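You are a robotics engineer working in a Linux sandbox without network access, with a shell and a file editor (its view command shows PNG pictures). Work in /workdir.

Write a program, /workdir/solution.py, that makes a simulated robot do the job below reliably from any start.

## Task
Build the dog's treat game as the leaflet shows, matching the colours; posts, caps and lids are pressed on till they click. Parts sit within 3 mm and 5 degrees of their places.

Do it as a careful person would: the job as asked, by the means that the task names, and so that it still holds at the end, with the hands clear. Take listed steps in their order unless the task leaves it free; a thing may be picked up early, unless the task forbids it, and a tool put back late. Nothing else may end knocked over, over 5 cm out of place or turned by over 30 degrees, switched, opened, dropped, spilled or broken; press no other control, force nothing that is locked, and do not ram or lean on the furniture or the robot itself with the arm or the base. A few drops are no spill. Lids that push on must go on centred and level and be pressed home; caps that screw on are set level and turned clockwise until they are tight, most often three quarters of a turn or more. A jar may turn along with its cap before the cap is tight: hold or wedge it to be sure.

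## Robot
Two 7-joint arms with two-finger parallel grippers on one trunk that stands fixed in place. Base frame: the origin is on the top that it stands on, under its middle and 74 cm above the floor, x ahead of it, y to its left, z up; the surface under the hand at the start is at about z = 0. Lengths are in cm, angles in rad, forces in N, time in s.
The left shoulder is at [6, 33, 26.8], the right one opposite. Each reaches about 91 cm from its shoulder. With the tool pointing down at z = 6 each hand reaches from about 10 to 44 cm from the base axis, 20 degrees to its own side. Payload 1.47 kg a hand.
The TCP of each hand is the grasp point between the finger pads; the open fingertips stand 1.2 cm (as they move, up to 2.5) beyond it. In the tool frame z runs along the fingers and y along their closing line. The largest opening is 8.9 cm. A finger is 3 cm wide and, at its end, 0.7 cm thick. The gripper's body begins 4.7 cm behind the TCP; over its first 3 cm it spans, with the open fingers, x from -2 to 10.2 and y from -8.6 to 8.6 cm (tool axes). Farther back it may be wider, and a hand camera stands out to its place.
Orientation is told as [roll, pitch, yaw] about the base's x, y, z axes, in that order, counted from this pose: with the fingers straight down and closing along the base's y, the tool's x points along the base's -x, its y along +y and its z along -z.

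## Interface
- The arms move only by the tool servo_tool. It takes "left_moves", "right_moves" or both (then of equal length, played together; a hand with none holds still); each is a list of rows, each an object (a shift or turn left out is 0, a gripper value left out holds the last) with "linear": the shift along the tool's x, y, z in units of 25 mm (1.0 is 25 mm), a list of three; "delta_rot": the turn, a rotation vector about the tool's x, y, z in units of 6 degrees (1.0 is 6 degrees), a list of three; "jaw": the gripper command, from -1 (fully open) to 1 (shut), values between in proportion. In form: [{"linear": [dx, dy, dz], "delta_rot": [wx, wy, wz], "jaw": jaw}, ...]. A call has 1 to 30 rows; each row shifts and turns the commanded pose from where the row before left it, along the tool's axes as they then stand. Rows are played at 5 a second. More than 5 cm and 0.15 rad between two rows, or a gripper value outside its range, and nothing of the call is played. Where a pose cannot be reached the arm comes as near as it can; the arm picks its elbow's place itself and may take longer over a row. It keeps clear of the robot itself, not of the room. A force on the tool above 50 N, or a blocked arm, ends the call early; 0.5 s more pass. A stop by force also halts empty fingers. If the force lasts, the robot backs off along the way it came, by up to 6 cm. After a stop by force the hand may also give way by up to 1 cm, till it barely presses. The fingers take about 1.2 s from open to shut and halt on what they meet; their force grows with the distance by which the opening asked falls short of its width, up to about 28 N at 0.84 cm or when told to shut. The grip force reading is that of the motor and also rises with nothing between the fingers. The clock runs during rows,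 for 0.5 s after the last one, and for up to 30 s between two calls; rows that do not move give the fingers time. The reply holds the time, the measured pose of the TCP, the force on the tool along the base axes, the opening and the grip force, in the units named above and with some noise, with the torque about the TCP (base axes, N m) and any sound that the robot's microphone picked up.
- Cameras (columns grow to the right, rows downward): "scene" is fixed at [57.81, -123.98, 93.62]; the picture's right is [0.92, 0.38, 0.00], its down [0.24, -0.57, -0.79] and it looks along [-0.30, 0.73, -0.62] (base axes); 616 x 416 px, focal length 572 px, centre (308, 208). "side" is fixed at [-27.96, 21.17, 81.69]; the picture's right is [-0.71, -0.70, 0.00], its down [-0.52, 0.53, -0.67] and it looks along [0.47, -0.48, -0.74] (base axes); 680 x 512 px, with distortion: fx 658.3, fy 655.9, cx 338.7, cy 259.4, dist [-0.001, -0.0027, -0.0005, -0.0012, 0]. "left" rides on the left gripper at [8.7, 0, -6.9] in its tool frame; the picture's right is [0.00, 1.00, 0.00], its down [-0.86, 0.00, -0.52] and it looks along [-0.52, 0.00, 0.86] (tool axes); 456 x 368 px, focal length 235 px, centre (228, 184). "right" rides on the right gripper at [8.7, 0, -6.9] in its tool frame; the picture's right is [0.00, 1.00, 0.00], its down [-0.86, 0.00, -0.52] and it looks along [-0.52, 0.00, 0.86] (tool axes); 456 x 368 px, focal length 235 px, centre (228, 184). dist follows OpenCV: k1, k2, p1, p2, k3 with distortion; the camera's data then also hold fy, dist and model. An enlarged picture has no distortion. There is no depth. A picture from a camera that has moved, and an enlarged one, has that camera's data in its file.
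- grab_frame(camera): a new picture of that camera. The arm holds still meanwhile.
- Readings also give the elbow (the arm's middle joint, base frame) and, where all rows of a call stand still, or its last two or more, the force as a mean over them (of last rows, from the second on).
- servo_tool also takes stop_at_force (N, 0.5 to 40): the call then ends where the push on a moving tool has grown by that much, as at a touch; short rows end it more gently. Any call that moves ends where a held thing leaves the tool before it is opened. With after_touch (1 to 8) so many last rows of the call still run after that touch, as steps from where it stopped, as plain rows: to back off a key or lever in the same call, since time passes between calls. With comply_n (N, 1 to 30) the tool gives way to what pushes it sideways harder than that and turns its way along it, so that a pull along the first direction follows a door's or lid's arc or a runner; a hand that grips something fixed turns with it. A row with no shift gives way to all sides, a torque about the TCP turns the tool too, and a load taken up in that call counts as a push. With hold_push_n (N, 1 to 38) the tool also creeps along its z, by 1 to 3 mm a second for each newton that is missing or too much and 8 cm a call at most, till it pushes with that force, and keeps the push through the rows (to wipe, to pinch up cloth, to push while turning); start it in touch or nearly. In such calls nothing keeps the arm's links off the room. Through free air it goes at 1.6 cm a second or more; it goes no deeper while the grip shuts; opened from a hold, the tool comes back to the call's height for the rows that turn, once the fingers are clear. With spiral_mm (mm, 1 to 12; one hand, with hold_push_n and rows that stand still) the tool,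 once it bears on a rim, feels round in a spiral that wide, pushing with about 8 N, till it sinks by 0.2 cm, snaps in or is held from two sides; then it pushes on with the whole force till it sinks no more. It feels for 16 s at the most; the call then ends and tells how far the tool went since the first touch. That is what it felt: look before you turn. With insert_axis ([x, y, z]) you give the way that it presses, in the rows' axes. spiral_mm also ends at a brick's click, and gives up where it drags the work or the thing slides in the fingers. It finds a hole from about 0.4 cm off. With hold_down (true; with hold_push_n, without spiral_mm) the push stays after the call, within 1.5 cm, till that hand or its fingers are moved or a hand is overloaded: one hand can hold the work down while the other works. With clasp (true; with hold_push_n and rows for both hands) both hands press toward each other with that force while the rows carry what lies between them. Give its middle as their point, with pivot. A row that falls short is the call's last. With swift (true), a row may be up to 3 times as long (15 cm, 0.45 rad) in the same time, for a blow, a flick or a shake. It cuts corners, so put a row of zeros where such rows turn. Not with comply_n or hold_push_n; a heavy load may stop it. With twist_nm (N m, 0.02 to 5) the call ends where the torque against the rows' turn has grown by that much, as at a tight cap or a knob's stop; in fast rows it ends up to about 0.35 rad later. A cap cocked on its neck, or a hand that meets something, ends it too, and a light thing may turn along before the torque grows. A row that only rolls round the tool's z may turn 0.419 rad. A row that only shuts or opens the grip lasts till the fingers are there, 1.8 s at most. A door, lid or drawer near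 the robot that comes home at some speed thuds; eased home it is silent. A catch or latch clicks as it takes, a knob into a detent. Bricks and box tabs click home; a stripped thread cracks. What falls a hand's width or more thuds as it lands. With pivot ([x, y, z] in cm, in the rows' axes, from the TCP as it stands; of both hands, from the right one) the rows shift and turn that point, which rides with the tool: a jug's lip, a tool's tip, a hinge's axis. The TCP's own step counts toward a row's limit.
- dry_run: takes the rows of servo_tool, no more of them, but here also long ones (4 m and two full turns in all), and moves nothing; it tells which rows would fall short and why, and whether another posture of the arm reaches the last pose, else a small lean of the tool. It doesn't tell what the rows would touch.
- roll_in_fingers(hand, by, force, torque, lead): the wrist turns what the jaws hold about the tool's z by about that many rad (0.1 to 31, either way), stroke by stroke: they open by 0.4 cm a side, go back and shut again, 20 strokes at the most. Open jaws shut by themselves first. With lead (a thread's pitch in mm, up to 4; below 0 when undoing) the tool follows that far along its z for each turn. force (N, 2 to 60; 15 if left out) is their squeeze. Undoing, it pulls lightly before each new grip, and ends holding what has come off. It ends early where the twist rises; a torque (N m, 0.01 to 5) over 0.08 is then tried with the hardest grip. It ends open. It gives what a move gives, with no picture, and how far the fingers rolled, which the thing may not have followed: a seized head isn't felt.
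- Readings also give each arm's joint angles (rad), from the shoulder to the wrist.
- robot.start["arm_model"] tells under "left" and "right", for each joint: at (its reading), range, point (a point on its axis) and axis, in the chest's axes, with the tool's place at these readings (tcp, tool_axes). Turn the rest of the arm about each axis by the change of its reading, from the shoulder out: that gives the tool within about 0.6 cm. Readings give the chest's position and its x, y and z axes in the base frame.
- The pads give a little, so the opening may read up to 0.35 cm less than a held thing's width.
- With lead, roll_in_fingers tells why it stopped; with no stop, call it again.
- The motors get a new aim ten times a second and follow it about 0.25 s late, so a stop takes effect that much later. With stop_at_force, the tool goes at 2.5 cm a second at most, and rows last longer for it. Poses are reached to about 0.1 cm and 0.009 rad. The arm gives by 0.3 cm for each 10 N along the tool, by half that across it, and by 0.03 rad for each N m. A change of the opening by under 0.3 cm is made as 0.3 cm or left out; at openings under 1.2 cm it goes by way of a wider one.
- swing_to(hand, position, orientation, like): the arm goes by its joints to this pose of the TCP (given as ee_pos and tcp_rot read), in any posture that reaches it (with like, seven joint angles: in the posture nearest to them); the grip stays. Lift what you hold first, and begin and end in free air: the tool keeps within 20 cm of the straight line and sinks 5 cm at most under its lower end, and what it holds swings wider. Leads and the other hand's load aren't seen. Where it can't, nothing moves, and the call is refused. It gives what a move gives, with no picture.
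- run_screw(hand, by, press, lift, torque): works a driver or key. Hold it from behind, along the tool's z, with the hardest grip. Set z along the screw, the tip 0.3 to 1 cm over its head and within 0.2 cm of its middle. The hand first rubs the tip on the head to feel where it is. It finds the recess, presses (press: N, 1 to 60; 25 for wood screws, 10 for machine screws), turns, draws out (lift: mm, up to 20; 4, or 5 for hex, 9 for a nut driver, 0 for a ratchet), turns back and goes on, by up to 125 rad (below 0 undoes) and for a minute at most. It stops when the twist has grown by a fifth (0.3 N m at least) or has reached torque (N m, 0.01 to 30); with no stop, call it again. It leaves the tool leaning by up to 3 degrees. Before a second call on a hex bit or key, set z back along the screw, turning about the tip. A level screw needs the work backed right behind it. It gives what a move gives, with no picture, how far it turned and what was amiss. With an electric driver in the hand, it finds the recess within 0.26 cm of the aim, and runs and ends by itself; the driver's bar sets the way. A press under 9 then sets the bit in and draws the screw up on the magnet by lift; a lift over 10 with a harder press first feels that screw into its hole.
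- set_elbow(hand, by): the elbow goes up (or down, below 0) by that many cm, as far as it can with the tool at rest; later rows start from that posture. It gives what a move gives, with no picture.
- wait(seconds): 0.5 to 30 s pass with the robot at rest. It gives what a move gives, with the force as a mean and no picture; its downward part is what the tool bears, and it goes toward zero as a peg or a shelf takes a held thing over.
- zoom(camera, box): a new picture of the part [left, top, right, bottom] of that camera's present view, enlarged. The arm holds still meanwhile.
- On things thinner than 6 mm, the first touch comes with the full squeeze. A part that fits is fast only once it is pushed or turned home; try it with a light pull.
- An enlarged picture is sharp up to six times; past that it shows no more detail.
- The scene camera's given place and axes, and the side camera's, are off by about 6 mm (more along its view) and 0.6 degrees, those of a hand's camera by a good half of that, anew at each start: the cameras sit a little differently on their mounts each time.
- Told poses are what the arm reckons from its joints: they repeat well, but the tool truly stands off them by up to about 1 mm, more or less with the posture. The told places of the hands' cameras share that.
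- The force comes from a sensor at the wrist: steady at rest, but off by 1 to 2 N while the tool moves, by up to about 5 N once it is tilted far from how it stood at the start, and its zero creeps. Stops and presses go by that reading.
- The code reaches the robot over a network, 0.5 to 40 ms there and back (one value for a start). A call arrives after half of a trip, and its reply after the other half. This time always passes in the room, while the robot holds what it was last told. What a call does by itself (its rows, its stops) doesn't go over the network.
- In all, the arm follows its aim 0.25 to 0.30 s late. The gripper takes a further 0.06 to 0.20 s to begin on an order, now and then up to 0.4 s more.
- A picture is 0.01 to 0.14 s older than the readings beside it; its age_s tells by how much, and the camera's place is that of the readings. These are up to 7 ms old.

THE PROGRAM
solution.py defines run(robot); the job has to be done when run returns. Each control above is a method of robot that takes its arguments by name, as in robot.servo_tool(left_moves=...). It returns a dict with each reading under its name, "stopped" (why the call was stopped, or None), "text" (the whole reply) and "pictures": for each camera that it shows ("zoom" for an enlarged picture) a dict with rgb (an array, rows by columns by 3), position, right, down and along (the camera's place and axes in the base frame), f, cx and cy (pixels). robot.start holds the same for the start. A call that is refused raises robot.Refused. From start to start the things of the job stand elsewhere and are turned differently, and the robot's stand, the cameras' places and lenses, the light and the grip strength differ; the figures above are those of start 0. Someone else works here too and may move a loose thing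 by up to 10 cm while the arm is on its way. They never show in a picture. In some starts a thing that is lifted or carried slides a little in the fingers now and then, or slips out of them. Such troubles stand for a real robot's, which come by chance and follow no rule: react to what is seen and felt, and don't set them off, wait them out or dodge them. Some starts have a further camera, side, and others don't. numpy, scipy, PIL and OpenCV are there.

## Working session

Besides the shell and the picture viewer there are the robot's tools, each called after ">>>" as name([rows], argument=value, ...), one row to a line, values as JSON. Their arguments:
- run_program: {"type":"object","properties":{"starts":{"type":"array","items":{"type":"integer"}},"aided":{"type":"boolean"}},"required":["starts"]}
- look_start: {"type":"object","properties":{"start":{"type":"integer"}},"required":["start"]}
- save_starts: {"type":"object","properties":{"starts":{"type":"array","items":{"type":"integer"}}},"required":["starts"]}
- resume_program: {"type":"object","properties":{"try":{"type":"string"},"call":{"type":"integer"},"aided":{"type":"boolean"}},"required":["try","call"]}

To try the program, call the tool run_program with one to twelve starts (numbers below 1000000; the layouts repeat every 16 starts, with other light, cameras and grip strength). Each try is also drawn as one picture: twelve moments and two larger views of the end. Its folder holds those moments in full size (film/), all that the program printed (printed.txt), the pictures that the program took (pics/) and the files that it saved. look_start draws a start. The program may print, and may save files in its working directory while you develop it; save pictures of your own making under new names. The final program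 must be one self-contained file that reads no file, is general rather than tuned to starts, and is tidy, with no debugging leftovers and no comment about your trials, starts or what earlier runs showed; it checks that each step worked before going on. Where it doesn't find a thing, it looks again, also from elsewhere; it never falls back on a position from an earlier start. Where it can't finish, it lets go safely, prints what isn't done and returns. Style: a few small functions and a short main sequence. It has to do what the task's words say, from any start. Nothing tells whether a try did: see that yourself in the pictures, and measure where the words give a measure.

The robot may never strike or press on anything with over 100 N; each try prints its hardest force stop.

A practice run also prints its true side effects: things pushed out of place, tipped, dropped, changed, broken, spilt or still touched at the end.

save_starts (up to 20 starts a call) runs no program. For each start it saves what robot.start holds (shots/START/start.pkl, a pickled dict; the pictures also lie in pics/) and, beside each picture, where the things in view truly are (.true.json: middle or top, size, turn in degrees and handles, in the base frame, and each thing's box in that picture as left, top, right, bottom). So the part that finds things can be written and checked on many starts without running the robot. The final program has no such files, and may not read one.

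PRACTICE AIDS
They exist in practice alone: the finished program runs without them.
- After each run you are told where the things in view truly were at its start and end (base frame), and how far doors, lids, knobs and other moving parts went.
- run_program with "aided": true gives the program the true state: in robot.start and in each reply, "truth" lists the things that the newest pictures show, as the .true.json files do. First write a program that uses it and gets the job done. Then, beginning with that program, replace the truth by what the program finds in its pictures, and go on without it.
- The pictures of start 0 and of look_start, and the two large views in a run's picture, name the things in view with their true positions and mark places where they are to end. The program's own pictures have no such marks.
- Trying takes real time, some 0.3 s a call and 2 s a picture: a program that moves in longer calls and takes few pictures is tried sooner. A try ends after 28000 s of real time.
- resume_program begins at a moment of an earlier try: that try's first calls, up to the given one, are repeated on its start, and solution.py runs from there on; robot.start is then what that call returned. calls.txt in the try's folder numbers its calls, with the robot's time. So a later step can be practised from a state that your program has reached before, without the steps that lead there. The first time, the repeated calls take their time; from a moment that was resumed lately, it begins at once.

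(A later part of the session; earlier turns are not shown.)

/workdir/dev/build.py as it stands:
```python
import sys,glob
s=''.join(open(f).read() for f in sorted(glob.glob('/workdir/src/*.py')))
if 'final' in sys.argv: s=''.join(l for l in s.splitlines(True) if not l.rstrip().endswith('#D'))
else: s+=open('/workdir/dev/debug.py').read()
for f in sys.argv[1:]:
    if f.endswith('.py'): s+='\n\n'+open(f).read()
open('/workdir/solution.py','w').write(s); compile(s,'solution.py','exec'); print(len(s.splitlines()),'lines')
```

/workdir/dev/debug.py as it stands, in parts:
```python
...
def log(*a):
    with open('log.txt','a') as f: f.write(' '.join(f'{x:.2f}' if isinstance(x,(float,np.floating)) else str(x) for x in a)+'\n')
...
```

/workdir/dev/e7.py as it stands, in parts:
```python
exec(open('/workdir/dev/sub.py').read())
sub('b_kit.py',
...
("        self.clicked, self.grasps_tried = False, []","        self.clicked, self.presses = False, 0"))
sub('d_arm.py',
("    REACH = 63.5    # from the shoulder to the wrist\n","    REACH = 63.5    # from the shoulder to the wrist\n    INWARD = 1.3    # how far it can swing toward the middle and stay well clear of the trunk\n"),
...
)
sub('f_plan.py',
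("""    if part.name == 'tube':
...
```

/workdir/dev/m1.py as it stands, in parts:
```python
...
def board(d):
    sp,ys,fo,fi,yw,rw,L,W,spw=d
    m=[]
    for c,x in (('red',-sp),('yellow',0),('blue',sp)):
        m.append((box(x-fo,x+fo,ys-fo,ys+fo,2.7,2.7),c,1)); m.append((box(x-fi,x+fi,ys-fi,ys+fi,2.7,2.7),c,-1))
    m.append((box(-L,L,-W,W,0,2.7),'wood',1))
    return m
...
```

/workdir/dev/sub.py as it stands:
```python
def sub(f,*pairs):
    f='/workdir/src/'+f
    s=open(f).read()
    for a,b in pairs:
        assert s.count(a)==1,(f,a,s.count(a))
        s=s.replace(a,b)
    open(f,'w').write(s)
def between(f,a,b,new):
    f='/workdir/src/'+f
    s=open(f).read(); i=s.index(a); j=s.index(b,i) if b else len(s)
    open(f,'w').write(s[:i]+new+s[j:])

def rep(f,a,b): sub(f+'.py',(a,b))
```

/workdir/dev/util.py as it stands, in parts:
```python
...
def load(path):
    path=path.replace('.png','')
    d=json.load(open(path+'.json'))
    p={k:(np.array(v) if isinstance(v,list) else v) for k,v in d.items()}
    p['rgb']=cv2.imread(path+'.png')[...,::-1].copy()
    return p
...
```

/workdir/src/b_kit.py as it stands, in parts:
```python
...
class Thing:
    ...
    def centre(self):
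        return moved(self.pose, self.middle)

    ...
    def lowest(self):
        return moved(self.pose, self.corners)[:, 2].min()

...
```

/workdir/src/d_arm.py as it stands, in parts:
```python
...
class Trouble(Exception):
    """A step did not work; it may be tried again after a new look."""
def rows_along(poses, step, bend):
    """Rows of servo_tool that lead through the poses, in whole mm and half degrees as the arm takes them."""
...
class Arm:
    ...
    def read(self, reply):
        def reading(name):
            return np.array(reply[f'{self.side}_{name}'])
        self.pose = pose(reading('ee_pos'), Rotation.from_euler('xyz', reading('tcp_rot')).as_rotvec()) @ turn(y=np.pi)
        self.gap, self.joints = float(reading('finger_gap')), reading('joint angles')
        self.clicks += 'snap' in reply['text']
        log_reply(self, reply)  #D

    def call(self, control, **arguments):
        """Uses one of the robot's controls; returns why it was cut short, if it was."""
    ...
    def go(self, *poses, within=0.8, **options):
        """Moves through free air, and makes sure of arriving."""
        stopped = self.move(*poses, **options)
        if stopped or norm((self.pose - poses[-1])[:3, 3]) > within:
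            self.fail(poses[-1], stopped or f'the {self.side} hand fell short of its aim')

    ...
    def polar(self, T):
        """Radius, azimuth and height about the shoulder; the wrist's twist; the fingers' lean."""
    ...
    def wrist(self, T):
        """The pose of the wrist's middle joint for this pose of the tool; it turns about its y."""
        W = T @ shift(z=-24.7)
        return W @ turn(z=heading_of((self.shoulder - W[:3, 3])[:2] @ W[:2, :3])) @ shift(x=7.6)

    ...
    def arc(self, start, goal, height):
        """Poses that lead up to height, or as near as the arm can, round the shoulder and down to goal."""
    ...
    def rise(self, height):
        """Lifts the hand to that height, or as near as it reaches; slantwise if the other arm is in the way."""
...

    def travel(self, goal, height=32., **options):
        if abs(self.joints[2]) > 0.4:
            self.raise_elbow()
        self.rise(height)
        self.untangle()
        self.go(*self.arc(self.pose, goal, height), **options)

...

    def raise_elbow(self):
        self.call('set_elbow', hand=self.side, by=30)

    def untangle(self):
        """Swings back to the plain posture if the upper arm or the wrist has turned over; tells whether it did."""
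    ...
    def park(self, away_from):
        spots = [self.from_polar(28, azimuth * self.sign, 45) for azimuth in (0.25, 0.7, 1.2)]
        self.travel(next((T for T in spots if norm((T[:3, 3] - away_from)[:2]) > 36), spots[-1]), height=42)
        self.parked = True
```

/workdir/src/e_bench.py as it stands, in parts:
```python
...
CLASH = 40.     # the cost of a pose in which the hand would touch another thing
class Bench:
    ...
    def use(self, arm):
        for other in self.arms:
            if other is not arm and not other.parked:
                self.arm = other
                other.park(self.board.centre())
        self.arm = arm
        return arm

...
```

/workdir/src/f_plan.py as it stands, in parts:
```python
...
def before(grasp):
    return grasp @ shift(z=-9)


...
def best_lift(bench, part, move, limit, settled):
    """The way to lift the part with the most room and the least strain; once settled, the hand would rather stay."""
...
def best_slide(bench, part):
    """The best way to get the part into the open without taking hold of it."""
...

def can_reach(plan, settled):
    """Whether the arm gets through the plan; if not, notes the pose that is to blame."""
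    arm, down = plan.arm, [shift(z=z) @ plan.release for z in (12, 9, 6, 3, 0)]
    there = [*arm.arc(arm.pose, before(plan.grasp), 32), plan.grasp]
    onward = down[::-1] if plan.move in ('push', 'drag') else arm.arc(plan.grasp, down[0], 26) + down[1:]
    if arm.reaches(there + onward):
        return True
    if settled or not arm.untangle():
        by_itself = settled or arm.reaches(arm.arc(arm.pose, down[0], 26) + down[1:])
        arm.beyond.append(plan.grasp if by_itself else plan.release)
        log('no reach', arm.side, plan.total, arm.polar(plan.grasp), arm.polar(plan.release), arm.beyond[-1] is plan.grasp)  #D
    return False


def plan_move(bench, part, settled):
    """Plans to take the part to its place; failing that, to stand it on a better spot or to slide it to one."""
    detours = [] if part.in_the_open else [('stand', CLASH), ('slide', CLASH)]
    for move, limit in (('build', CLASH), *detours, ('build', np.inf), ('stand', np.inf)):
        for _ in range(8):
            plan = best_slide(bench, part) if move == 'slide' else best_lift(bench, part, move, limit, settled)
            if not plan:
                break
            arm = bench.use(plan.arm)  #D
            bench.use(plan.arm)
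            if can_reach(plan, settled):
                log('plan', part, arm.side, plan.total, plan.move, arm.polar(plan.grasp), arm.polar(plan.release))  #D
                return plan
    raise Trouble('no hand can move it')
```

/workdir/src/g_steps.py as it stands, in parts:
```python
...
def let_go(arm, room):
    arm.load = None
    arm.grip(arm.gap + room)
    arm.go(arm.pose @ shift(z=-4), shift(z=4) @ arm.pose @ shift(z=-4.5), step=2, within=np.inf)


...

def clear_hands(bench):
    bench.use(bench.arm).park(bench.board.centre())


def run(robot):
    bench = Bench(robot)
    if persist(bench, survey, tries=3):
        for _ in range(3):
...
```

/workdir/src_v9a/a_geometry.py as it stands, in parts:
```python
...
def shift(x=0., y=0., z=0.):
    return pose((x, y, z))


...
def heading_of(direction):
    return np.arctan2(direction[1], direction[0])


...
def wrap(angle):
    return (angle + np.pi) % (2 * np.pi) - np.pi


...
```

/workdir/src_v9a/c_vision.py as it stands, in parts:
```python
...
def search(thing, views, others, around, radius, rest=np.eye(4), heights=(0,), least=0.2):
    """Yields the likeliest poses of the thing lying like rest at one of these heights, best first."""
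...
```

```bash
cd /workdir; python3 - <<'EOF'
import re,glob,collections
seen=collections.OrderedDict()
for d in sorted(glob.glob('runs/05[3-8]*')+glob.glob('runs/06[0-8]*')):
    try: L=open(d+'/log.txt').read().splitlines()
    except: continue
    part='';dry=[]
    for l in L:
        if l.startswith('====='): part=l[6:]
        if l.startswith('   dry'): dry.append(l)
        elif l.startswith('no reach'):
            if l.endswith('False') and dry:
                t=dry[-1]
                if 'another posture' in t:
                    m=re.search(r'short: row ([\d, ]+)\(row \d+: ([^;]*); short by ([\d.]+) cm and ([\d.]+)',t)
                    rel=re.findall(r'\[[^\]]*\]',l)[1]
                    print(d[5:],int(d.split('start')[1])%16,part,l.split()[2],l.split()[3],re.sub(' +',' ',rel),m and (m[1].replace(' ','')[:24],m[2][:22],m[3],m[4]))
            dry=[]
EOF
```

```text
053_start13 13 yellow post left 46.41 [26.07 -1.51 3.61 -1.63 -0.6 0.04] ('12,13,14,15,16', 'the arm would meet the', '8.7', '0.0')
053_start13 13 yellow post left 47.08 [26.03 -1.57 3.2 1.57 -0. -0. ] ('12,13,14,15,16', 'the arm would meet the', '9.9', '0.0')
053_start13 13 yellow post right 49.41 [40. 1.53 3.61 1.61 0.6 0.02] ('12,13,14,15,16', 'the arm would meet the', '9.2', '0.0')
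053_start14 14 yellow post left -1.29 [63.57 -1.22 12.36 1.19 -0. -0. ] ('14,15,16,17,18,19,20,21,', 'the arm would meet the', '2.1', '0.192')
053_start14 14 blue post right -9.44 [21.88 -0.14 12.25 -1.45 0. 0. ] ('24', 'the arm would meet the', '1.8', '0.0')
053_start2 2 yellow post left -9.46 [60.58 -1.13 12.34 -0.31 0. 0. ] ('17,18,19,20,21,22,23,24,', 'joint 1 at its end (1 ', '1.4', '0.052')
053_start2 2 yellow post left -8.32 [60.4 -1.13 12.52 -0.31 -0.05 -0.14] ('19,20,21,22,23,24,25', 'joint 1 at its end (1 ', '4.1', '0.14')
053_start2 2 yellow post left -7.58 [60.76 -1.13 12.52 -0.31 0.05 0.15] ('16,17,18,19,20,21,22,23,', 'joint 1 at its end (1 ', '3.1', '0.105')
053_start2 2 yellow post left 1.15 [60.58 -1.13 12.34 1.26 0. 0. ] ('17,18,19,20,21,22,23,24,', 'joint 1 at its end (1 ', '1.7', '0.105')
053_start2 2 yellow post left 1.54 [60.58 -1.13 12.34 -1.88 0. 0. ] ('17,18,19,20,21,22,23,24,', 'joint 1 at its end (1 ', '1.8', '0.07')
053_start2 2 yellow post left 2.54 [60.52 -1.13 12.52 1.26 0.14 -0.04] ('17,18,19,20,21,22,23,24,', 'joint 1 at its end (1 ', '0.7', '0.035')
053_start2 2 yellow post left 2.77 [60.64 -1.13 12.52 1.26 -0.14 0.05] ('17,18,19,20,21,22,23,24,', 'joint 1 at its end (1 ', '3.2', '0.209')
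053_start2 2 yellow post left 2.93 [60.52 -1.13 12.52 -1.88 0.14 -0.04] ('17,18,19,20,21,22,23,24,', 'joint 1 at its end (1 ', '3.9', '0.14')
053_start9 9 blue post right 36.07 [42. -1.36 3.02 1.3 0.29 -0.08] ('12,13', 'the arm would meet the', '23.0', '0.0')
053_start9 9 blue post right 36.19 [49. -1.08 3.02 1.3 0.29 -0.08] ('12,13', 'the arm would meet the', '23.0', '0.0')
053_start9 9 blue post right 36.46 [49. -1.22 3.02 1.3 0.29 -0.08] ('12,13', 'the arm would meet the', '23.0', '0.0')
053_start9 9 blue post right 36.46 [49. -1.22 3.02 -1.3 -0.29 -0.08] ('12,13', 'the arm would meet the', '23.0', '0.0')
053_start9 9 blue post right 36.70 [49. -1.36 3.02 1.3 0.29 -0.08] ('12,13', 'the arm would meet the', '23.0', '0.0')
053_start9 9 blue post right 36.70 [49. -1.36 3.02 -1.3 -0.29 -0.08] ('12,13', 'the arm would meet the', '23.0', '0.0')
055_start12 12 green cup right 8.07 [16.62 0.61 8. -1.48 -0.6 -0.06] ('24', 'the arm would meet the', '1.9', '0.0')
055_start12 12 green cup right 8.36 [16.61 0.62 7.93 -1.49 -0.75 -0.07] ('24', 'the arm would meet the', '3.0', '0.0')
055_start12 12 green cup right 1.41 [16.8 0.61 8.03 -1.74 -0.6 0.09] ('16,17,18,19,20,21,22,23,', 'joint 6, 7 at its end ', '1.2', '0.0')
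055_start12 12 green cup right 0.69 [49. -1.08 6.15 0. -0. -0.6 ] ('22,23,24,25', 'joint 1 at its end (1 ', '0.5', '0.0')
055_start12 12 green cup right 1.47 [49. -1.36 6.15 -0. -0. -0.6 ] ('18,19,20,21,22,23,24,25', 'joint 1 at its end (1 ', '1.1', '0.017')
055_start12 12 green cup right 2.26 [36. -0.94 6.15 1.3 0.58 -0.16] ('18,19,20,21,22,23,24,25', 'joint 1 at its end (1 ', '0.9', '0.122')
055_start12 12 green cup right 2.29 [42. -1.08 6.15 1.3 0.58 -0.16] ('15,16,17,18,19,20,21,22,', 'joint 1 at its end (1 ', '0.5', '0.105')
055_start12 12 green cup right 2.33 [49. -1.08 6.15 1.3 0.58 -0.16] ('14,15,16,17,18,19,20,21,', 'joint 1 at its end (1 ', '0.1', '0.07')
055_start12 12 green cup right 2.50 [42. -1.22 6.15 -1.3 -0.58 -0.16] ('15,16,17,18,19,20,21,22,', 'joint 1, 7 at its end ', '0.6', '0.07')
055_start12 12 green cup right 2.61 [36. -0.94 6.15 -1.3 -0.58 -0.16] ('17,18,19,20,21,22,23,24,', 'joint 1, 6, 7 at its e', '1.1', '0.052')
055_start12 12 green cup right 2.69 [49. -1.22 6.15 1.3 0.58 -0.16] ('14,15,16,17,18,19,20,21,', 'joint 1 at its end (1 ', '0.6', '0.122')
055_start12 12 green cup right 9.42 [16.45 0.63 7.83 -1.36 -0.88 -0.19] ('22', 'the arm would meet the', '2.5', '0.0')
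055_start12 12 green cup right -0.44 [16.73 0.63 7.81 -1.63 -0.9 0.04] ('25', 'the arm would meet the', '3.0', '0.0')
055_start12 12 green cup right 0.96 [16.38 0.62 7.94 -1.22 -0.71 -0.26] ('21', 'the arm would meet the', '1.4', '0.0')
055_start12 12 green cup right 1.40 [16.83 0.62 7.94 -1.75 -0.74 0.13] ('24', 'the arm would meet the', '1.0', '0.0')
055_start4 4 green cup right 2.02 [20.63 0.83 7.69 1.82 -0. 0. ] ('25', 'the arm would meet the', '3.0', '0.0')
055_start4 4 green cup right 2.22 [20.62 0.83 7.69 2.08 -0. -0. ] ('24,25', 'the arm would meet the', '1.0', '0.0')
055_start4 4 green cup right 8.43 [16.27 0.4 7.91 -1.42 -0.74 -0.11] ('24', 'the arm would meet the', '1.6', '0.0')
055_start4 4 green cup right 9.63 [16.12 0.41 7.77 -1.3 -0.87 -0.24] ('22', 'the arm would meet the', '2.0', '0.0')
055_start4 4 green cup right 0.37 [16.29 0.4 7.98 -1.42 -0.59 -0.1 ] ('25', 'the arm would meet the', '3.0', '0.0')
055_start7 7 green cup right 13.26 [12.37 0.2 7.86 -1.75 -0.89 0.16] ('20', 'the arm would meet the', '0.6', '0.122')
055_start7 7 green cup right 15.48 [12.35 0.19 7.99 -1.74 -0.74 0.12] ('21', 'the arm would meet the', '6.0', '0.0')
055_start7 7 green cup right 100.38 [12.42 0.17 8.06 -1.85 -0.58 0.17] ('21', 'the arm would meet the', '4.7', '0.0')
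055_start7 7 green cup right 97.66 [12.84 0.06 7.99 2.08 0.26 0.14] ('14,15,16,17,18,19,20,21,', 'joint 6, 7 at its end ', '0.4', '0.035')
055_start7 7 green cup left 50.13 [65.18 -1.38 7.95 -0.15 -0.11 -0.74] ('19,20,21,22,23,24,25', 'the arm would meet the', '0.4', '0.0')
055_start7 7 green cup left 56.10 [65.33 -1.38 8.02 -0.15 -0.09 -0.59] ('20,21,22,23,24,25', 'the arm would meet the', '2.0', '0.017')
056_start2 2 tube right 9.62 [27.26 0.23 13.32 -1.37 0.3 0.06] ('12', 'the arm would meet the', '11.4', '0.0')
056_start2 2 tube right 12.98 [49. -1.22 9.24 -0. -0. 0.3 ] ('12', 'the arm would meet the', '11.4', '0.0')
056_start2 2 tube right 13.18 [49. -1.36 9.24 0. -0. 0.3 ] ('12', 'the arm would meet the', '11.4', '0.0')
056_start2 2 tube right 13.34 [36. -1.22 9.24 1.3 -0.29 0.08] ('12', 'the arm would meet the', '11.4', '0.0')
056_start2 2 tube right 13.55 [36. -1.36 9.24 -1.3 0.29 0.08] ('12', 'the arm would meet the', '11.4', '0.0')
056_start2 2 tube right 13.55 [36. -1.36 9.24 1.3 -0.29 0.08] ('12', 'the arm would meet the', '11.4', '0.0')
056_start2 2 tube right 13.76 [36. -1.5 9.24 -1.3 0.29 0.08] ('12', 'the arm would meet the', '11.4', '0.0')
056_start2 2 tube right 13.76 [36. -1.5 9.24 1.3 -0.29 0.08] ('12', 'the arm would meet the', '11.4', '0.0')
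057_start10 10 green cup right 16.03 [15.77 0.66 7.9 -1.41 -0.81 -0.13] ('22,23,24,25', 'the arm would meet the', '1.9', '0.0')
057_start10 10 green cup right 16.24 [16.01 0.66 7.9 -1.67 -0.82 0.08] ('24,25', 'the arm would meet the', '0.7', '0.0')
057_start10 10 green cup right 16.54 [15.89 0.65 8. -1.53 -0.67 -0.02] ('23,24,25', 'the arm would meet the', '2.7', '0.0')
057_start10 10 green cup right 20.20 [15.96 0.64 8.05 -1.52 -0.52 -0.02] ('23', 'the arm would meet the', '3.0', '0.0')
057_start10 10 green cup right 20.77 [16.16 0.65 8.02 -1.79 -0.66 0.15] ('24', 'the arm would meet the', '1.8', '0.0')
057_start10 10 green cup right 23.41 [16.13 0.64 8.05 -1.78 -0.51 0.11] ('24,25', 'the arm would meet the', '2.7', '0.0')
057_start10 10 green cup right 17.28 [15.9 0.66 7.83 -1.54 -0.9 -0.02] ('23', 'the arm would meet the', '1.8', '0.0')
057_start10 10 green cup right 17.74 [15.64 0.66 7.83 -1.28 -0.87 -0.26] ('21', 'the arm would meet the', '1.9', '0.0')
057_start10 10 green cup right 25.22 [16.03 0.65 8.01 -1.66 -0.6 0.05] ('23', 'the arm would meet the', '0.9', '0.0')
057_start10 10 green cup right 26.97 [15.76 0.65 7.96 -1.35 -0.67 -0.15] ('22', 'the arm would meet the', '2.4', '0.0')
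057_start10 10 green cup right 35.23 [16.01 0.62 7.92 -1.72 -0.26 0.04] ('23', 'the arm would meet the', '1.3', '0.0')
057_start10 10 green cup right 38.66 [15.8 0.64 8.01 -1.34 -0.53 -0.12] ('22', 'the arm would meet the', '1.5', '0.0')
057_start14 14 green cup right 7.39 [14.89 0.52 8.04 -1.58 -0.62 0.01] ('20', 'the arm would meet the', '1.4', '0.087')
057_start14 14 green cup right 8.22 [14.9 0.53 7.97 -1.59 -0.77 0.02] ('20', 'the arm would meet the', '1.7', '0.122')
057_start20 4 green cup right 8.22 [16.18 0.42 7.95 -1.44 -0.76 -0.1 ] ('23', 'the arm would meet the', '0.6', '0.0')
057_start20 4 green cup right 9.38 [16.03 0.43 7.81 -1.32 -0.89 -0.23] ('22', 'the arm would meet the', '1.0', '0.0')
057_start23 7 green cup right 12.56 [12.53 0.22 7.88 -1.76 -0.88 0.17] ('20', 'the arm would meet the', '0.6', '0.122')
057_start23 7 green cup right 14.49 [12.51 0.21 8.01 -1.75 -0.74 0.14] ('20', 'the arm would meet the', '0.7', '0.122')
057_start23 7 green cup right 7.98 [12.48 0.2 8.08 -1.74 -0.59 0.1 ] ('24', 'the arm would meet the', '1.0', '0.0')
058_start10 10 green cup right -2.48 [16. 0.64 8.01 -1.53 -0.6 -0.03] ('25', 'the arm would meet the', '3.0', '0.0')
058_start10 10 green cup right -1.84 [15.99 0.65 7.94 -1.54 -0.75 -0.03] ('24', 'the arm would meet the', '0.7', '0.0')
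058_start13 13 green cup right 9.13 [15.07 0.06 7.97 1.47 0.76 -0.08] ('24,25', 'the arm would meet the', '1.2', '0.0')
058_start13 13 green cup right -0.41 [14.98 0.19 7.84 -1.4 -0.89 -0.15] ('23', 'the arm would meet the', '2.0', '0.0')
058_start13 13 green cup right 0.03 [15. 0.18 7.98 -1.39 -0.74 -0.13] ('22', 'the arm would meet the', '1.9', '0.0')
058_start23 7 green cup right 13.09 [12.31 0.2 7.88 -1.75 -0.89 0.16] ('20', 'the arm would meet the', '1.5', '0.297')
058_start23 7 green cup right 14.86 [12.29 0.19 8.01 -1.74 -0.74 0.13] ('20', 'the arm would meet the', '0.9', '0.175')
058_start23 7 green cup right 59.87 [12.36 0.17 8.08 -1.86 -0.58 0.17] ('20', 'the arm would meet the', '0.3', '0.052')
058_start26 10 green cup right 6.08 [17.85 0.78 8.07 -1.62 -0.45 0.02] ('25', 'the arm would meet the', '0.9', '0.0')
058_start30 14 green cup right 79.29 [12.64 2.83 3.61 1.86 0.58 0.17] ('12', 'the arm would meet the', '3.2', '0.0')
058_start30 14 green cup right 85.92 [12.91 -3.01 3.61 -1.72 -0.59 0.09] ('12,13,14,15,16', 'the arm would meet the', '0.9', '0.0')
065_start124 12 green cup right 7.97 [16.43 0.63 8.02 -1.48 -0.6 -0.05] ('24', 'the arm would meet the', '2.7', '0.0')
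065_start124 12 green cup right 8.24 [16.42 0.64 7.95 -1.49 -0.75 -0.06] ('23', 'the arm would meet the', '0.9', '0.0')
065_start126 14 green cup right -2.28 [15.01 0.49 8.05 -1.57 -0.6 0. ] ('25', 'the arm would meet the', '1.9', '0.0')
065_start126 14 green cup right -1.81 [15.01 0.5 7.98 -1.58 -0.75 0.01] ('25', 'the arm would meet the', '2.0', '0.0')
065_start140 12 green cup right 8.05 [16.48 0.62 8.05 -1.48 -0.6 -0.06] ('24', 'the arm would meet the', '2.0', '0.0')
065_start140 12 green cup right 8.32 [16.47 0.63 7.98 -1.49 -0.75 -0.06] ('23', 'the arm would meet the', '0.7', '0.0')
068_start151 7 green cup right 12.88 [12.61 0.2 7.83 -1.74 -0.89 0.16] ('21', 'the arm would meet the', '5.7', '0.0')
068_start151 7 green cup right 14.92 [12.58 0.19 7.96 -1.73 -0.74 0.12] ('20', 'the arm would meet the', '0.6', '0.105')
068_start151 7 green cup right 17.31 [12.56 0.18 8.03 -1.72 -0.59 0.09] ('21', 'the arm would meet the', '5.8', '0.0')
068_start156 12 green cup right -1.37 [16.41 0.63 8.04 -1.48 -0.6 -0.06] ('25', 'the arm would meet the', '2.0', '0.0')
068_start156 12 green cup right -1.14 [16.4 0.64 7.97 -1.49 -0.75 -0.06] ('25', 'the arm would meet the', '1.0', '0.0')
068_start158 14 green cup right -2.08 [15.39 0.52 8.04 -1.59 -0.6 0.01] ('24', 'the arm would meet the', '0.9', '0.0')
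068_start158 14 green cup right -1.01 [15.4 0.52 7.97 -1.6 -0.75 0.02] ('24', 'the arm would meet the', '0.5', '0.0')
068_start158 14 green cup right -0.74 [15.39 0.5 8.04 -1.58 -0.45 0. ] ('24', 'the arm would meet the', '1.0', '0.0')
```

```bash
cd /workdir; python3 - <<'EOF'
exec(open('/workdir/dev/sub.py').read())
between('d_arm.py', "    def travel(", "    def raise_elbow(", '''    def sweep(self, T):
        """How far the arm has to swing round its shoulder to get the hand there."""
        now, then = (heading_of(self.wrist(end)[:3, 3] - self.shoulder) for end in (self.pose, T))
        return abs(wrap(then - now))

    def travel(self, goal, height=32., within=0.8):
        """Goes up, round the shoulder and down. The elbow sags on a long way round, so it is raised in between."""
        self.raise_elbow(if_over=0.4)
        self.rise(height)
        self.untangle()
        *legs, last = np.split(self.arc(self.pose, goal, height), (4, 7, 9) if self.sweep(goal) > 0.7 else ())
        for leg in legs:
            self.go(*leg, within=np.inf)
            self.raise_elbow(if_over=0.4)
        self.go(*last, within=within)

    def reaches(self, poses, any_posture=False):
        """Whether the hand gets through these poses; with any_posture it is enough that it can take the last one."""
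        try:
            text = self.robot.dry_run(**{self.side + '_moves': rows_along([self.pose, *poses], 100, 3)})['text']
        except self.robot.Refused:
            return False
        if 'every row is in reach' not in text: log('   dry', len(poses), text[:700])  #D
        return 'every row is in reach' in text or any_posture and 'another posture' in text

''')
rep('d_arm', """    def raise_elbow(self):
        self.call('set_elbow', hand=self.side, by=30)
""", """    def raise_elbow(self, if_over=0.):
        \"\"\"Lifts the elbow as high as it goes, if the upper arm has rolled by over that angle.\"\"\"
        if abs(self.joints[2]) >= if_over:
            self.call('set_elbow', hand=self.side, by=30)
""")
between('f_plan.py', "def can_reach(", "    raise Trouble('no hand can move it')", '''def plan_move(bench, part, settled):
    """Plans to take the part to its place; failing that, to stand it on a better spot or to slide it to one."""
    detours = [] if part.in_the_open else [('stand', CLASH), ('slide', CLASH)]
    for move, limit in (('build', CLASH), *detours, ('build', np.inf), ('stand', np.inf)):
        for _ in range(8):
            plan = best_slide(bench, part) if move == 'slide' else best_lift(bench, part, move, limit, settled)
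            if not plan:
                break
            arm = bench.use(plan.arm)
            there = [*arm.arc(arm.pose, before(plan.grasp), 32), plan.grasp]
            down = [shift(z=z) @ plan.release for z in (12, 9, 6, 3, 0)]
            onward, last = (down[::-1], []) if move == 'slide' else (arm.arc(plan.grasp, down[0], 26)[:-2], down)
            if arm.reaches(there + onward) and arm.reaches(there + onward + last, any_posture=True):
                log('plan', part, arm.side, plan.total, plan.move, arm.polar(plan.grasp), arm.polar(plan.release))  #D
                return plan
            if settled or not arm.untangle():
                arm.beyond.append(plan.release if arm.reaches(there + onward[:1]) else plan.grasp)
                log('no reach', arm.side, plan.total, arm.polar(plan.grasp), arm.polar(plan.release), arm.beyond[-1] is plan.grasp)  #D
''')
EOF
grep -n "travel(" src/*.py | cut -c1-170; grep -h -o "another posture[^;)]*" runs/06*/log.txt | sort | uniq -c; grep -h -o "no clear posture[^\[)]*" runs/06*/log.txt | sort | uniq -c; python3 dev/build.py
```

```text
src/d_arm.py:170:    def travel(self, goal, height=32., within=0.8):
src/d_arm.py:209:        self.travel(next((T for T in spots if norm((T[:3, 3] - away_from)[:2]) > 36), spots[-1]), height=42)
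src/e_bench.py:50:        arm.travel(arm.from_polar(radius, azimuth, 36, 0, sideways, -lean), 36, within=np.inf)
src/e_bench.py:84:            arm.travel(arm.from_polar(min(radius, 62), azimuth, 21, twist), 21 if views else 32, within=np.inf)
src/e_bench.py:150:            bench.arm.travel(bench.arm.from_polar(33, azimuth * bench.arm.sign, 45, 0, 0, -0.54), 42)
src/g_steps.py:13:        arm.travel(goal)
src/g_steps.py:15:        arm.travel(arm.arc(arm.pose, goal, 32)[-2], within=np.inf)
src/g_steps.py:73:    arm.travel(goal, height)
src/g_steps.py:206:    arm.travel(shift(z=2) @ home, arm.pose[2, 3])
    166 another posture of the arm reaches the last pose
     29 no clear posture reaches the last pose from here
      6 no clear posture reaches the last pose from here; it does with the tool turned by 
1572 lines
```

```bash
cd /workdir; python3 - <<'EOF'
exec(open('/workdir/dev/sub.py').read())
rep('g_steps', """def clear_hands(bench):
    bench.use(bench.arm).park(bench.board.centre())
""", """def clear_hands(bench):
    arm = bench.use(bench.arm)
    if arm.load:    # it could not be put back, so it is lowered on the spot
        arm.move(shift(z=-arm.load.lowest()) @ arm.pose, step=0.5, stop_at_force=3)
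        let_go(arm, 1.6)
    arm.park(bench.board.centre())
""")
EOF
python3 dev/build.py
```

```text
1576 lines
```

>>> run_program(starts=[167,183,172,174,164,170,173,163], aided=true)

```text
start 167: the program ran to its end; ended at 1220 s after 936 calls; force stops 0; side effects: none; picture: runs/076_start167/film.png
truly, at the start (base frame, cm): treat game board middle [24.6, -23.3, 1.4], turned -103.0 degrees; green cup middle [33.8, -45.8, 2.3], turned 106.0 degrees; green cup middle [22.3, -47.2, 2.3], turned 97.0 degrees; green cup middle [39.9, -58.5, 2.3], turned 108.0 degrees; treat tube middle [14.1, -49.5, 5.0], turned -105.0 degrees; treat tube middle [21.9, -62.7, 5.0], turned -78.0 degrees; red post middle [12.3, 11.4, 6.0], turned -73.0 degrees; red post cap middle [23.7, 15.0, 1.0], turned -122.0 degrees; yellow post middle [11.7, 2.5, 6.0], turned -120.0 degrees; yellow post cap middle [41.4, -5.9, 1.0], turned -70.0 degrees; blue post middle [21.4, -2.9, 6.0], turned -90.0 degrees; blue post cap middle [29.1, -0.6, 1.0], turned -88.0 degrees; orange lid middle [43.2, 2.1, 0.8], turned 85.0 degrees; orange lid middle [33.4, 10.6, 0.8], turned 118.0 degrees; leaflet middle [59.7, -24.2, 13.3], turned -93.0 degrees
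truly, at the end (base frame, cm): treat game board middle [24.9, -23.2, 1.4], turned -103.0 degrees; green cup middle [20.7, -22.1, 4.2], turned -170.0 degrees; green cup middle [18.6, -31.6, 4.2], turned -61.0 degrees; green cup middle [22.8, -12.8, 4.2], turned -94.0 degrees; treat tube middle [27.8, -28.7, 9.1], turned 77.0 degrees; treat tube middle [29.8, -19.6, 9.1], turned 77.0 degrees; red post middle [31.0, -14.8, 6.9], turned -103.0 degrees; red post cap middle [31.0, -14.8, 12.7], turned 167.0 degrees; yellow post middle [28.8, -24.1, 6.9], turned 77.0 degrees; yellow post cap middle [28.8, -24.1, 12.7], turned -13.0 degrees; blue post middle [26.6, -33.5, 6.9], turned -104.0 degrees; blue post cap middle [26.6, -33.5, 12.7], turned -104.0 degrees; orange lid middle [27.8, -28.7, 13.8], turned 110.0 degrees; orange lid middle [29.8, -19.6, 13.8], turned 132.0 degrees
tube: it slipped out of the fingers
red cap: it is not where it was
green cup: it slipped out of the fingers
green cup: it slipped out of the fingers
The game is built.

start 183: the program ran to its end; ended at 918 s after 692 calls; force stops 0; side effects: none; picture: runs/076_start183/film.png
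truly, at the start (base frame, cm): treat game board middle [24.6, -23.3, 1.4], turned -103.0 degrees; green cup middle [33.8, -45.8, 2.3], turned 106.0 degrees; green cup middle [22.3, -47.2, 2.3], turned 97.0 degrees; green cup middle [39.9, -58.5, 2.3], turned 108.0 degrees; treat tube middle [14.1, -49.5, 5.0], turned -105.0 degrees; treat tube middle [21.9, -62.7, 5.0], turned -78.0 degrees; red post middle [12.3, 11.4, 6.0], turned -73.0 degrees; red post cap middle [23.7, 15.0, 1.0], turned -122.0 degrees; yellow post middle [11.7, 2.5, 6.0], turned -120.0 degrees; yellow post cap middle [41.4, -5.9, 1.0], turned -70.0 degrees; blue post middle [21.4, -2.9, 6.0], turned -90.0 degrees; blue post cap middle [29.1, -0.6, 1.0], turned -88.0 degrees; orange lid middle [43.2, 2.1, 0.8], turned 85.0 degrees; orange lid middle [33.4, 10.6, 0.8], turned 118.0 degrees; leaflet middle [59.7, -24.2, 13.3], turned -93.0 degrees
truly, at the end (base frame, cm): treat game board middle [24.8, -23.1, 1.4], turned -104.0 degrees; green cup middle [20.6, -22.0, 4.2], turned -121.0 degrees; green cup middle [18.3, -31.5, 4.2], turned -55.0 degrees; green cup middle [22.8, -12.8, 4.2], turned -96.0 degrees; treat tube middle [27.5, -28.8, 9.1], turned 76.0 degrees; treat tube middle [29.8, -19.4, 9.1], turned 76.0 degrees; red post middle [30.9, -14.8, 6.9], turned -104.0 degrees; red post cap middle [30.9, -14.8, 12.7], turned -104.0 degrees; yellow post middle [28.6, -24.1, 6.9], turned 76.0 degrees; yellow post cap middle [28.6, -24.1, 12.7], turned -14.0 degrees; blue post middle [26.4, -33.4, 6.9], turned -104.0 degrees; blue post cap middle [26.4, -33.4, 12.7], turned -104.0 degrees; orange lid middle [29.8, -19.4, 13.8], turned 129.0 degrees; orange lid middle [27.5, -28.8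, 13.8], turned 133.0 degrees
The game is built.

start 172: the program ran to its end; ended at 875 s after 657 calls; force stops 0; side effects: none; picture: runs/076_start172/film.png
truly, at the start (base frame, cm): treat game board middle [24.1, -23.1, 1.4], turned -79.0 degrees; green cup middle [30.7, -44.8, 2.3], turned 97.0 degrees; green cup middle [31.8, -56.4, 2.3], turned 90.0 degrees; green cup middle [42.1, -64.8, 2.3], turned 105.0 degrees; treat tube middle [21.9, -48.2, 5.0], turned -98.0 degrees; treat tube middle [13.6, -63.8, 5.0], turned -114.0 degrees; red post middle [10.1, 0.3, 6.0], turned -111.0 degrees; red post cap middle [24.1, 13.1, 1.0], turned -93.0 degrees; yellow post middle [17.0, 8.7, 6.0], turned -114.0 degrees; yellow post cap middle [29.3, 3.2, 1.0], turned -63.0 degrees; blue post middle [17.6, -0.8, 6.0], turned -77.0 degrees; blue post cap middle [39.2, -9.8, 1.0], turned -109.0 degrees; orange lid middle [47.8, -3.0, 0.8], turned 78.0 degrees; orange lid middle [37.2, 14.5, 0.8], turned 83.0 degrees; leaflet middle [56.4, -37.3, 13.3], turned -107.0 degrees
truly, at the end (base frame, cm): treat game board middle [24.1, -23.2, 1.4], turned -79.0 degrees; green cup middle [19.9, -24.0, 4.2], turned -27.0 degrees; green cup middle [21.7, -33.5, 4.2], turned 48.0 degrees; green cup middle [18.1, -14.4, 4.2], turned -57.0 degrees; treat tube middle [29.0, -27.2, 9.1], turned 101.0 degrees; treat tube middle [27.2, -17.7, 9.1], turned 101.0 degrees; red post middle [26.3, -13.0, 6.9], turned 101.0 degrees; red post cap middle [26.3, -13.0, 12.7], turned -79.0 degrees; yellow post middle [28.0, -22.4, 6.9], turned -80.0 degrees; yellow post cap middle [28.0, -22.4, 12.7], turned 11.0 degrees; blue post middle [29.8, -31.9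, 6.9], turned 101.0 degrees; blue post cap middle [29.8, -31.9, 12.7], turned 101.0 degrees; orange lid middle [29.0, -27.2, 13.8], turned 156.0 degrees; orange lid middle [27.2, -17.7, 13.8], turned 126.0 degrees
The game is built.

start 174: the program ran to its end; ended at 1015 s after 764 calls; force stops 0; side effects: none; picture: runs/076_start174/film.png
truly, at the start (base frame, cm): treat game board middle [24.0, -26.5, 1.4], turned -92.0 degrees; green cup middle [38.2, -35.4, 2.3], turned 62.0 degrees; green cup middle [39.3, -44.3, 2.3], turned 94.0 degrees; green cup middle [33.6, -66.3, 2.3], turned 117.0 degrees; treat tube middle [16.7, -48.6, 5.0], turned -58.0 degrees; treat tube middle [14.0, -62.6, 5.0], turned -85.0 degrees; red post middle [12.4, 9.9, 6.0], turned -83.0 degrees; red post cap middle [21.5, 11.0, 1.0], turned -113.0 degrees; yellow post middle [9.3, -6.2, 6.0], turned -61.0 degrees; yellow post cap middle [41.3, -6.8, 1.0], turned -77.0 degrees; blue post middle [15.0, -7.2, 6.0], turned -61.0 degrees; blue post cap middle [22.6, -6.9, 1.0], turned -103.0 degrees; orange lid middle [37.5, 2.9, 0.8], turned 98.0 degrees; orange lid middle [46.2, 9.8, 0.8], turned 105.0 degrees; leaflet middle [59.2, -32.8, 13.3], turned -83.0 degrees
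truly, at the end (base frame, cm): treat game board middle [23.9, -26.6, 1.4], turned -91.0 degrees; green cup middle [19.9, -16.8, 4.2], turned -154.0 degrees; green cup middle [19.5, -26.5, 4.2], turned 152.0 degrees; green cup middle [19.4, -36.1, 4.2], turned 142.0 degrees; treat tube middle [27.7, -31.5, 9.1], turned 89.0 degrees; treat tube middle [28.0, -21.8, 9.1], turned 89.0 degrees; red post middle [28.1, -17.1, 6.9], turned -91.0 degrees; red post cap middle [28.1, -17.1, 12.7], turned -91.0 degrees; yellow post middle [27.9, -26.7, 6.9], turned -92.0 degrees; yellow post cap middle [27.9, -26.7, 12.7], turned -1.0 degrees; blue post middle [27.7, -36.3, 6.9], turned 89.0 degrees; blue post cap middle [27.7, -36.3, 12.7], turned 89.0 degrees; orange lid middle [28.0, -21.8, 13.8], turned 153.0 degrees; orange lid middle [27.7, -31.5, 13.8], turned 122.0 degrees
orange lid: it is not where it was
green cup: it slipped out of the fingers
The game is built.

start 164: the program ran to its end; ended at 938 s after 721 calls; force stops 0; side effects: none; picture: runs/076_start164/film.png
truly, at the start (base frame, cm): treat game board middle [25.8, -26.7, 1.4], turned -81.0 degrees; green cup middle [37.3, -48.9, 2.3], turned 88.0 degrees; green cup middle [29.9, -55.5, 2.3], turned 114.0 degrees; green cup middle [24.7, -64.4, 2.3], turned 61.0 degrees; treat tube middle [17.4, -49.6, 5.0], turned -98.0 degrees; treat tube middle [14.2, -62.4, 5.0], turned -99.0 degrees; red post middle [12.4, 8.0, 6.0], turned -100.0 degrees; red post cap middle [17.8, 0.6, 1.0], turned -62.0 degrees; yellow post middle [10.2, -5.2, 6.0], turned -94.0 degrees; yellow post cap middle [16.3, -6.3, 1.0], turned -71.0 degrees; blue post middle [10.3, -10.4, 6.0],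 turned -86.0 degrees; blue post cap middle [34.3, -6.1, 1.0], turned -54.0 degrees; orange lid middle [27.3, 5.4, 0.8], turned 71.0 degrees; orange lid middle [39.3, 1.0, 0.8], turned 81.0 degrees; leaflet middle [57.6, -24.0, 13.3], turned -82.0 degrees
truly, at the end (base frame, cm): treat game board middle [25.7, -26.5, 1.4], turned -81.0 degrees; green cup middle [23.0, -36.8, 4.2], turned 1.0 degrees; green cup middle [21.5, -27.3, 4.2], turned -162.0 degrees; green cup middle [19.8, -17.7, 4.2], turned -103.0 degrees; treat tube middle [28.9, -21.3, 9.1], turned 100.0 degrees; treat tube middle [30.5, -30.6, 9.1], turned -80.0 degrees; red post middle [28.1, -16.4, 6.9], turned -81.0 degrees; red post cap middle [28.1, -16.4, 12.7], turned -81.0 degrees; yellow post middle [29.6, -25.9, 6.9], turned -81.0 degrees; yellow post cap middle [29.6, -25.9, 12.7], turned 8.0 degrees; blue post middle [31.2, -35.4, 6.9], turned -81.0 degrees; blue post cap middle [31.2, -35.4, 12.7], turned -170.0 degrees; orange lid middle [28.9, -21.3, 13.8], turned 111.0 degrees; orange lid middle [30.5, -30.6, 13.8], turned -49.0 degrees
yellow cap: it is not where it was
The game is built.

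start 170: the program ran to its end; ended at 1821 s after 1299 calls; force stops 0; side effects: none; picture: runs/076_start170/film.png
truly, at the start (base frame, cm): treat game board middle [23.8, -23.0, 1.4], turned -81.0 degrees; green cup middle [29.3, -43.3, 2.3], turned 101.0 degrees; green cup middle [35.5, -56.5, 2.3], turned 71.0 degrees; green cup middle [30.6, -66.9, 2.3], turned 81.0 degrees; treat tube middle [18.5, -46.7, 5.0], turned -70.0 degrees; treat tube middle [21.8, -64.2, 5.0], turned -118.0 degrees; red post middle [17.4, 15.8, 6.0], turned -114.0 degrees; red post cap middle [15.7, 6.2, 1.0], turned -51.0 degrees; yellow post middle [8.7, 2.8, 6.0], turned -57.0 degrees; yellow post cap middle [24.3, 4.5, 1.0], turned -85.0 degrees; blue post middle [12.5, -3.2, 6.0], turned -115.0 degrees; blue post cap middle [20.0, -1.6, 1.0], turned -84.0 degrees; orange lid middle [43.5, -0.8, 0.8], turned 98.0 degrees; orange lid middle [26.4, 14.3, 0.8], turned 107.0 degrees; leaflet middle [62.0, -23.5, 13.3], turned -98.0 degrees
truly, at the end (base frame, cm): treat game board middle [23.8, -23.0, 1.4], turned -80.0 degrees; green cup middle [29.3, -43.3, 2.3], turned 101.0 degrees; green cup middle [35.5, -56.5, 2.3], turned 71.0 degrees; green cup middle [30.6, -66.9, 2.3], turned 81.0 degrees; treat tube middle [18.5, -46.7, 5.0], turned -70.0 degrees; treat tube middle [20.1, -55.6, 2.2], turned 156.0 degrees; red post middle [26.2, -12.9, 6.9], turned -80.0 degrees; red post cap middle [15.7, 6.2, 1.0], turned -51.0 degrees; yellow post middle [27.8, -22.3, 6.9], turned -170.0 degrees; yellow post cap middle [24.3, 4.5, 1.0], turned -85.0 degrees; blue post middle [29.4, -31.8, 6.9], turned 99.0 degrees; blue post cap middle [20.0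, -1.6, 1.0], turned -84.0 degrees; orange lid middle [43.5, -0.8, 0.8], turned 98.0 degrees; orange lid middle [26.4, 14.3, 0.8], turned 107.0 degrees
yellow post: it slipped out of the fingers
tube: it did not go in
tube: it did not go in
tube: it did not go in
tube: it did not go in
tube: it did not go in
tube: it slipped out of the fingers
tube: it did not go in
tube: it did not go in
tube: it did not go in
tube: it did not go in
tube: it did not go in
tube: it slipped out of the fingers
Not done: tube, tube, red cap, yellow cap, blue cap, orange lid, orange lid, green cup, green cup, green cup

start 173: the program ran to its end; ended at 854 s after 663 calls; force stops 0; side effects: none; picture: runs/076_start173/film.png
truly, at the start (base frame, cm): treat game board middle [25.8, -22.1, 1.4], turned -92.0 degrees; green cup middle [36.1, -43.4, 2.3], turned 86.0 degrees; green cup middle [31.0, -56.7, 2.3], turned 86.0 degrees; green cup middle [30.9, -68.8, 2.3], turned 93.0 degrees; treat tube middle [19.6, -45.2, 5.0], turned -87.0 degrees; treat tube middle [22.0, -57.2, 5.0], turned -82.0 degrees; red post middle [8.4, 6.3, 6.0], turned -56.0 degrees; red post cap middle [17.0, 7.8, 1.0], turned -98.0 degrees; yellow post middle [9.1, -7.3, 6.0], turned -124.0 degrees; yellow post cap middle [20.1, -3.2, 1.0], turned -94.0 degrees; blue post middle [8.5, -15.0, 6.0], turned -67.0 degrees; blue post cap middle [29.9, 1.0, 1.0], turned -88.0 degrees; orange lid middle [41.3, 2.3, 0.8], turned 72.0 degrees; orange lid middle [40.3, 10.6, 0.8], turned 64.0 degrees; leaflet middle [55.0, -24.7, 13.3], turned -81.0 degrees
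truly, at the end (base frame, cm): treat game board middle [25.8, -22.0, 1.4], turned -92.0 degrees; green cup middle [21.3, -31.5, 4.2], turned 100.0 degrees; green cup middle [21.4, -21.9, 4.2], turned -90.0 degrees; green cup middle [21.7, -12.2, 4.2], turned -85.0 degrees; treat tube middle [29.9, -17.3, 9.1], turned 88.0 degrees; treat tube middle [29.7, -27.1, 9.1], turned 88.0 degrees; red post middle [30.0, -12.5, 6.9], turned -92.0 degrees; red post cap middle [30.0, -12.5, 12.7], turned -92.0 degrees; yellow post middle [29.8, -22.1, 6.9], turned 88.0 degrees; yellow post cap middle [29.8, -22.1, 12.7], turned -92.0 degrees; blue post middle [29.5, -31.7, 6.9], turned -92.0 degrees; blue post cap middle [29.5, -31.7, 12.7], turned -92.0 degrees; orange lid middle [29.9, -17.3, 13.8], turned 102.0 degrees; orange lid middle [29.7, -27.1, 13.8], turned 91.0 degrees
The game is built.

start 163: the program ran to its end; ended at 1051 s after 778 calls; force stops 0; side effects: none; picture: runs/076_start163/film.png
truly, at the start (base frame, cm): treat game board middle [45.2, -0.8, 1.4], turned -178.0 degrees; green cup middle [22.8, -10.5, 2.3], turned 19.0 degrees; green cup middle [20.9, -0.6, 2.3], turned 19.0 degrees; green cup middle [5.1, 9.0, 2.3], turned -20.0 degrees; treat tube middle [22.2, 13.1, 5.0], turned 158.0 degrees; treat tube middle [12.1, 20.8, 5.0], turned 178.0 degrees; red post middle [69.6, 23.4, 6.0], turned -176.0 degrees; red post cap middle [71.7, 12.4, 1.0], turned -146.0 degrees; yellow post middle [79.2, 10.2, 6.0], turned 150.0 degrees; yellow post cap middle [79.0, 3.6, 1.0], turned 159.0 degrees; blue post middle [61.4, 17.6, 6.0], turned 154.0 degrees; blue post cap middle [65.3, 5.8, 1.0], turned 179.0 degrees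; orange lid middle [69.0, -0.8, 0.8], turned -6.0 degrees; orange lid middle [79.7, -6.1, 0.8], turned -12.0 degrees; leaflet middle [55.3, -25.9, 13.3], turned -167.0 degrees
truly, at the end (base frame, cm): treat game board middle [45.3, -0.9, 1.4], turned -177.0 degrees; green cup middle [35.6, 2.9, 4.2], turned 123.0 degrees; green cup middle [54.8, 3.9, 4.2], turned 143.0 degrees; green cup middle [45.1, 3.4, 4.2], turned -30.0 degrees; treat tube middle [50.4, -4.7, 9.1], turned -177.0 degrees; treat tube middle [40.8, -5.2, 9.1], turned 3.0 degrees; red post middle [55.1, -4.5, 6.9], turned -177.0 degrees; red post cap middle [55.1, -4.5, 12.7], turned -177.0 degrees; yellow post middle [45.5, -4.9, 6.9], turned -177.0 degrees; yellow post cap middle [45.5, -4.9, 12.8], turned -177.0 degrees; blue post middle [35.9, -5.4, 6.9], turned -177.0 degrees; blue post cap middle [35.9, -5.4, 12.8], turned -87.0 degrees; orange lid middle [50.4, -4.7, 13.8], turned 169.0 degrees; orange lid middle [40.8, -5.2, 13.8], turned -140.0 degrees
orange lid: it did not click
orange lid: it did not click
The game is built.
```

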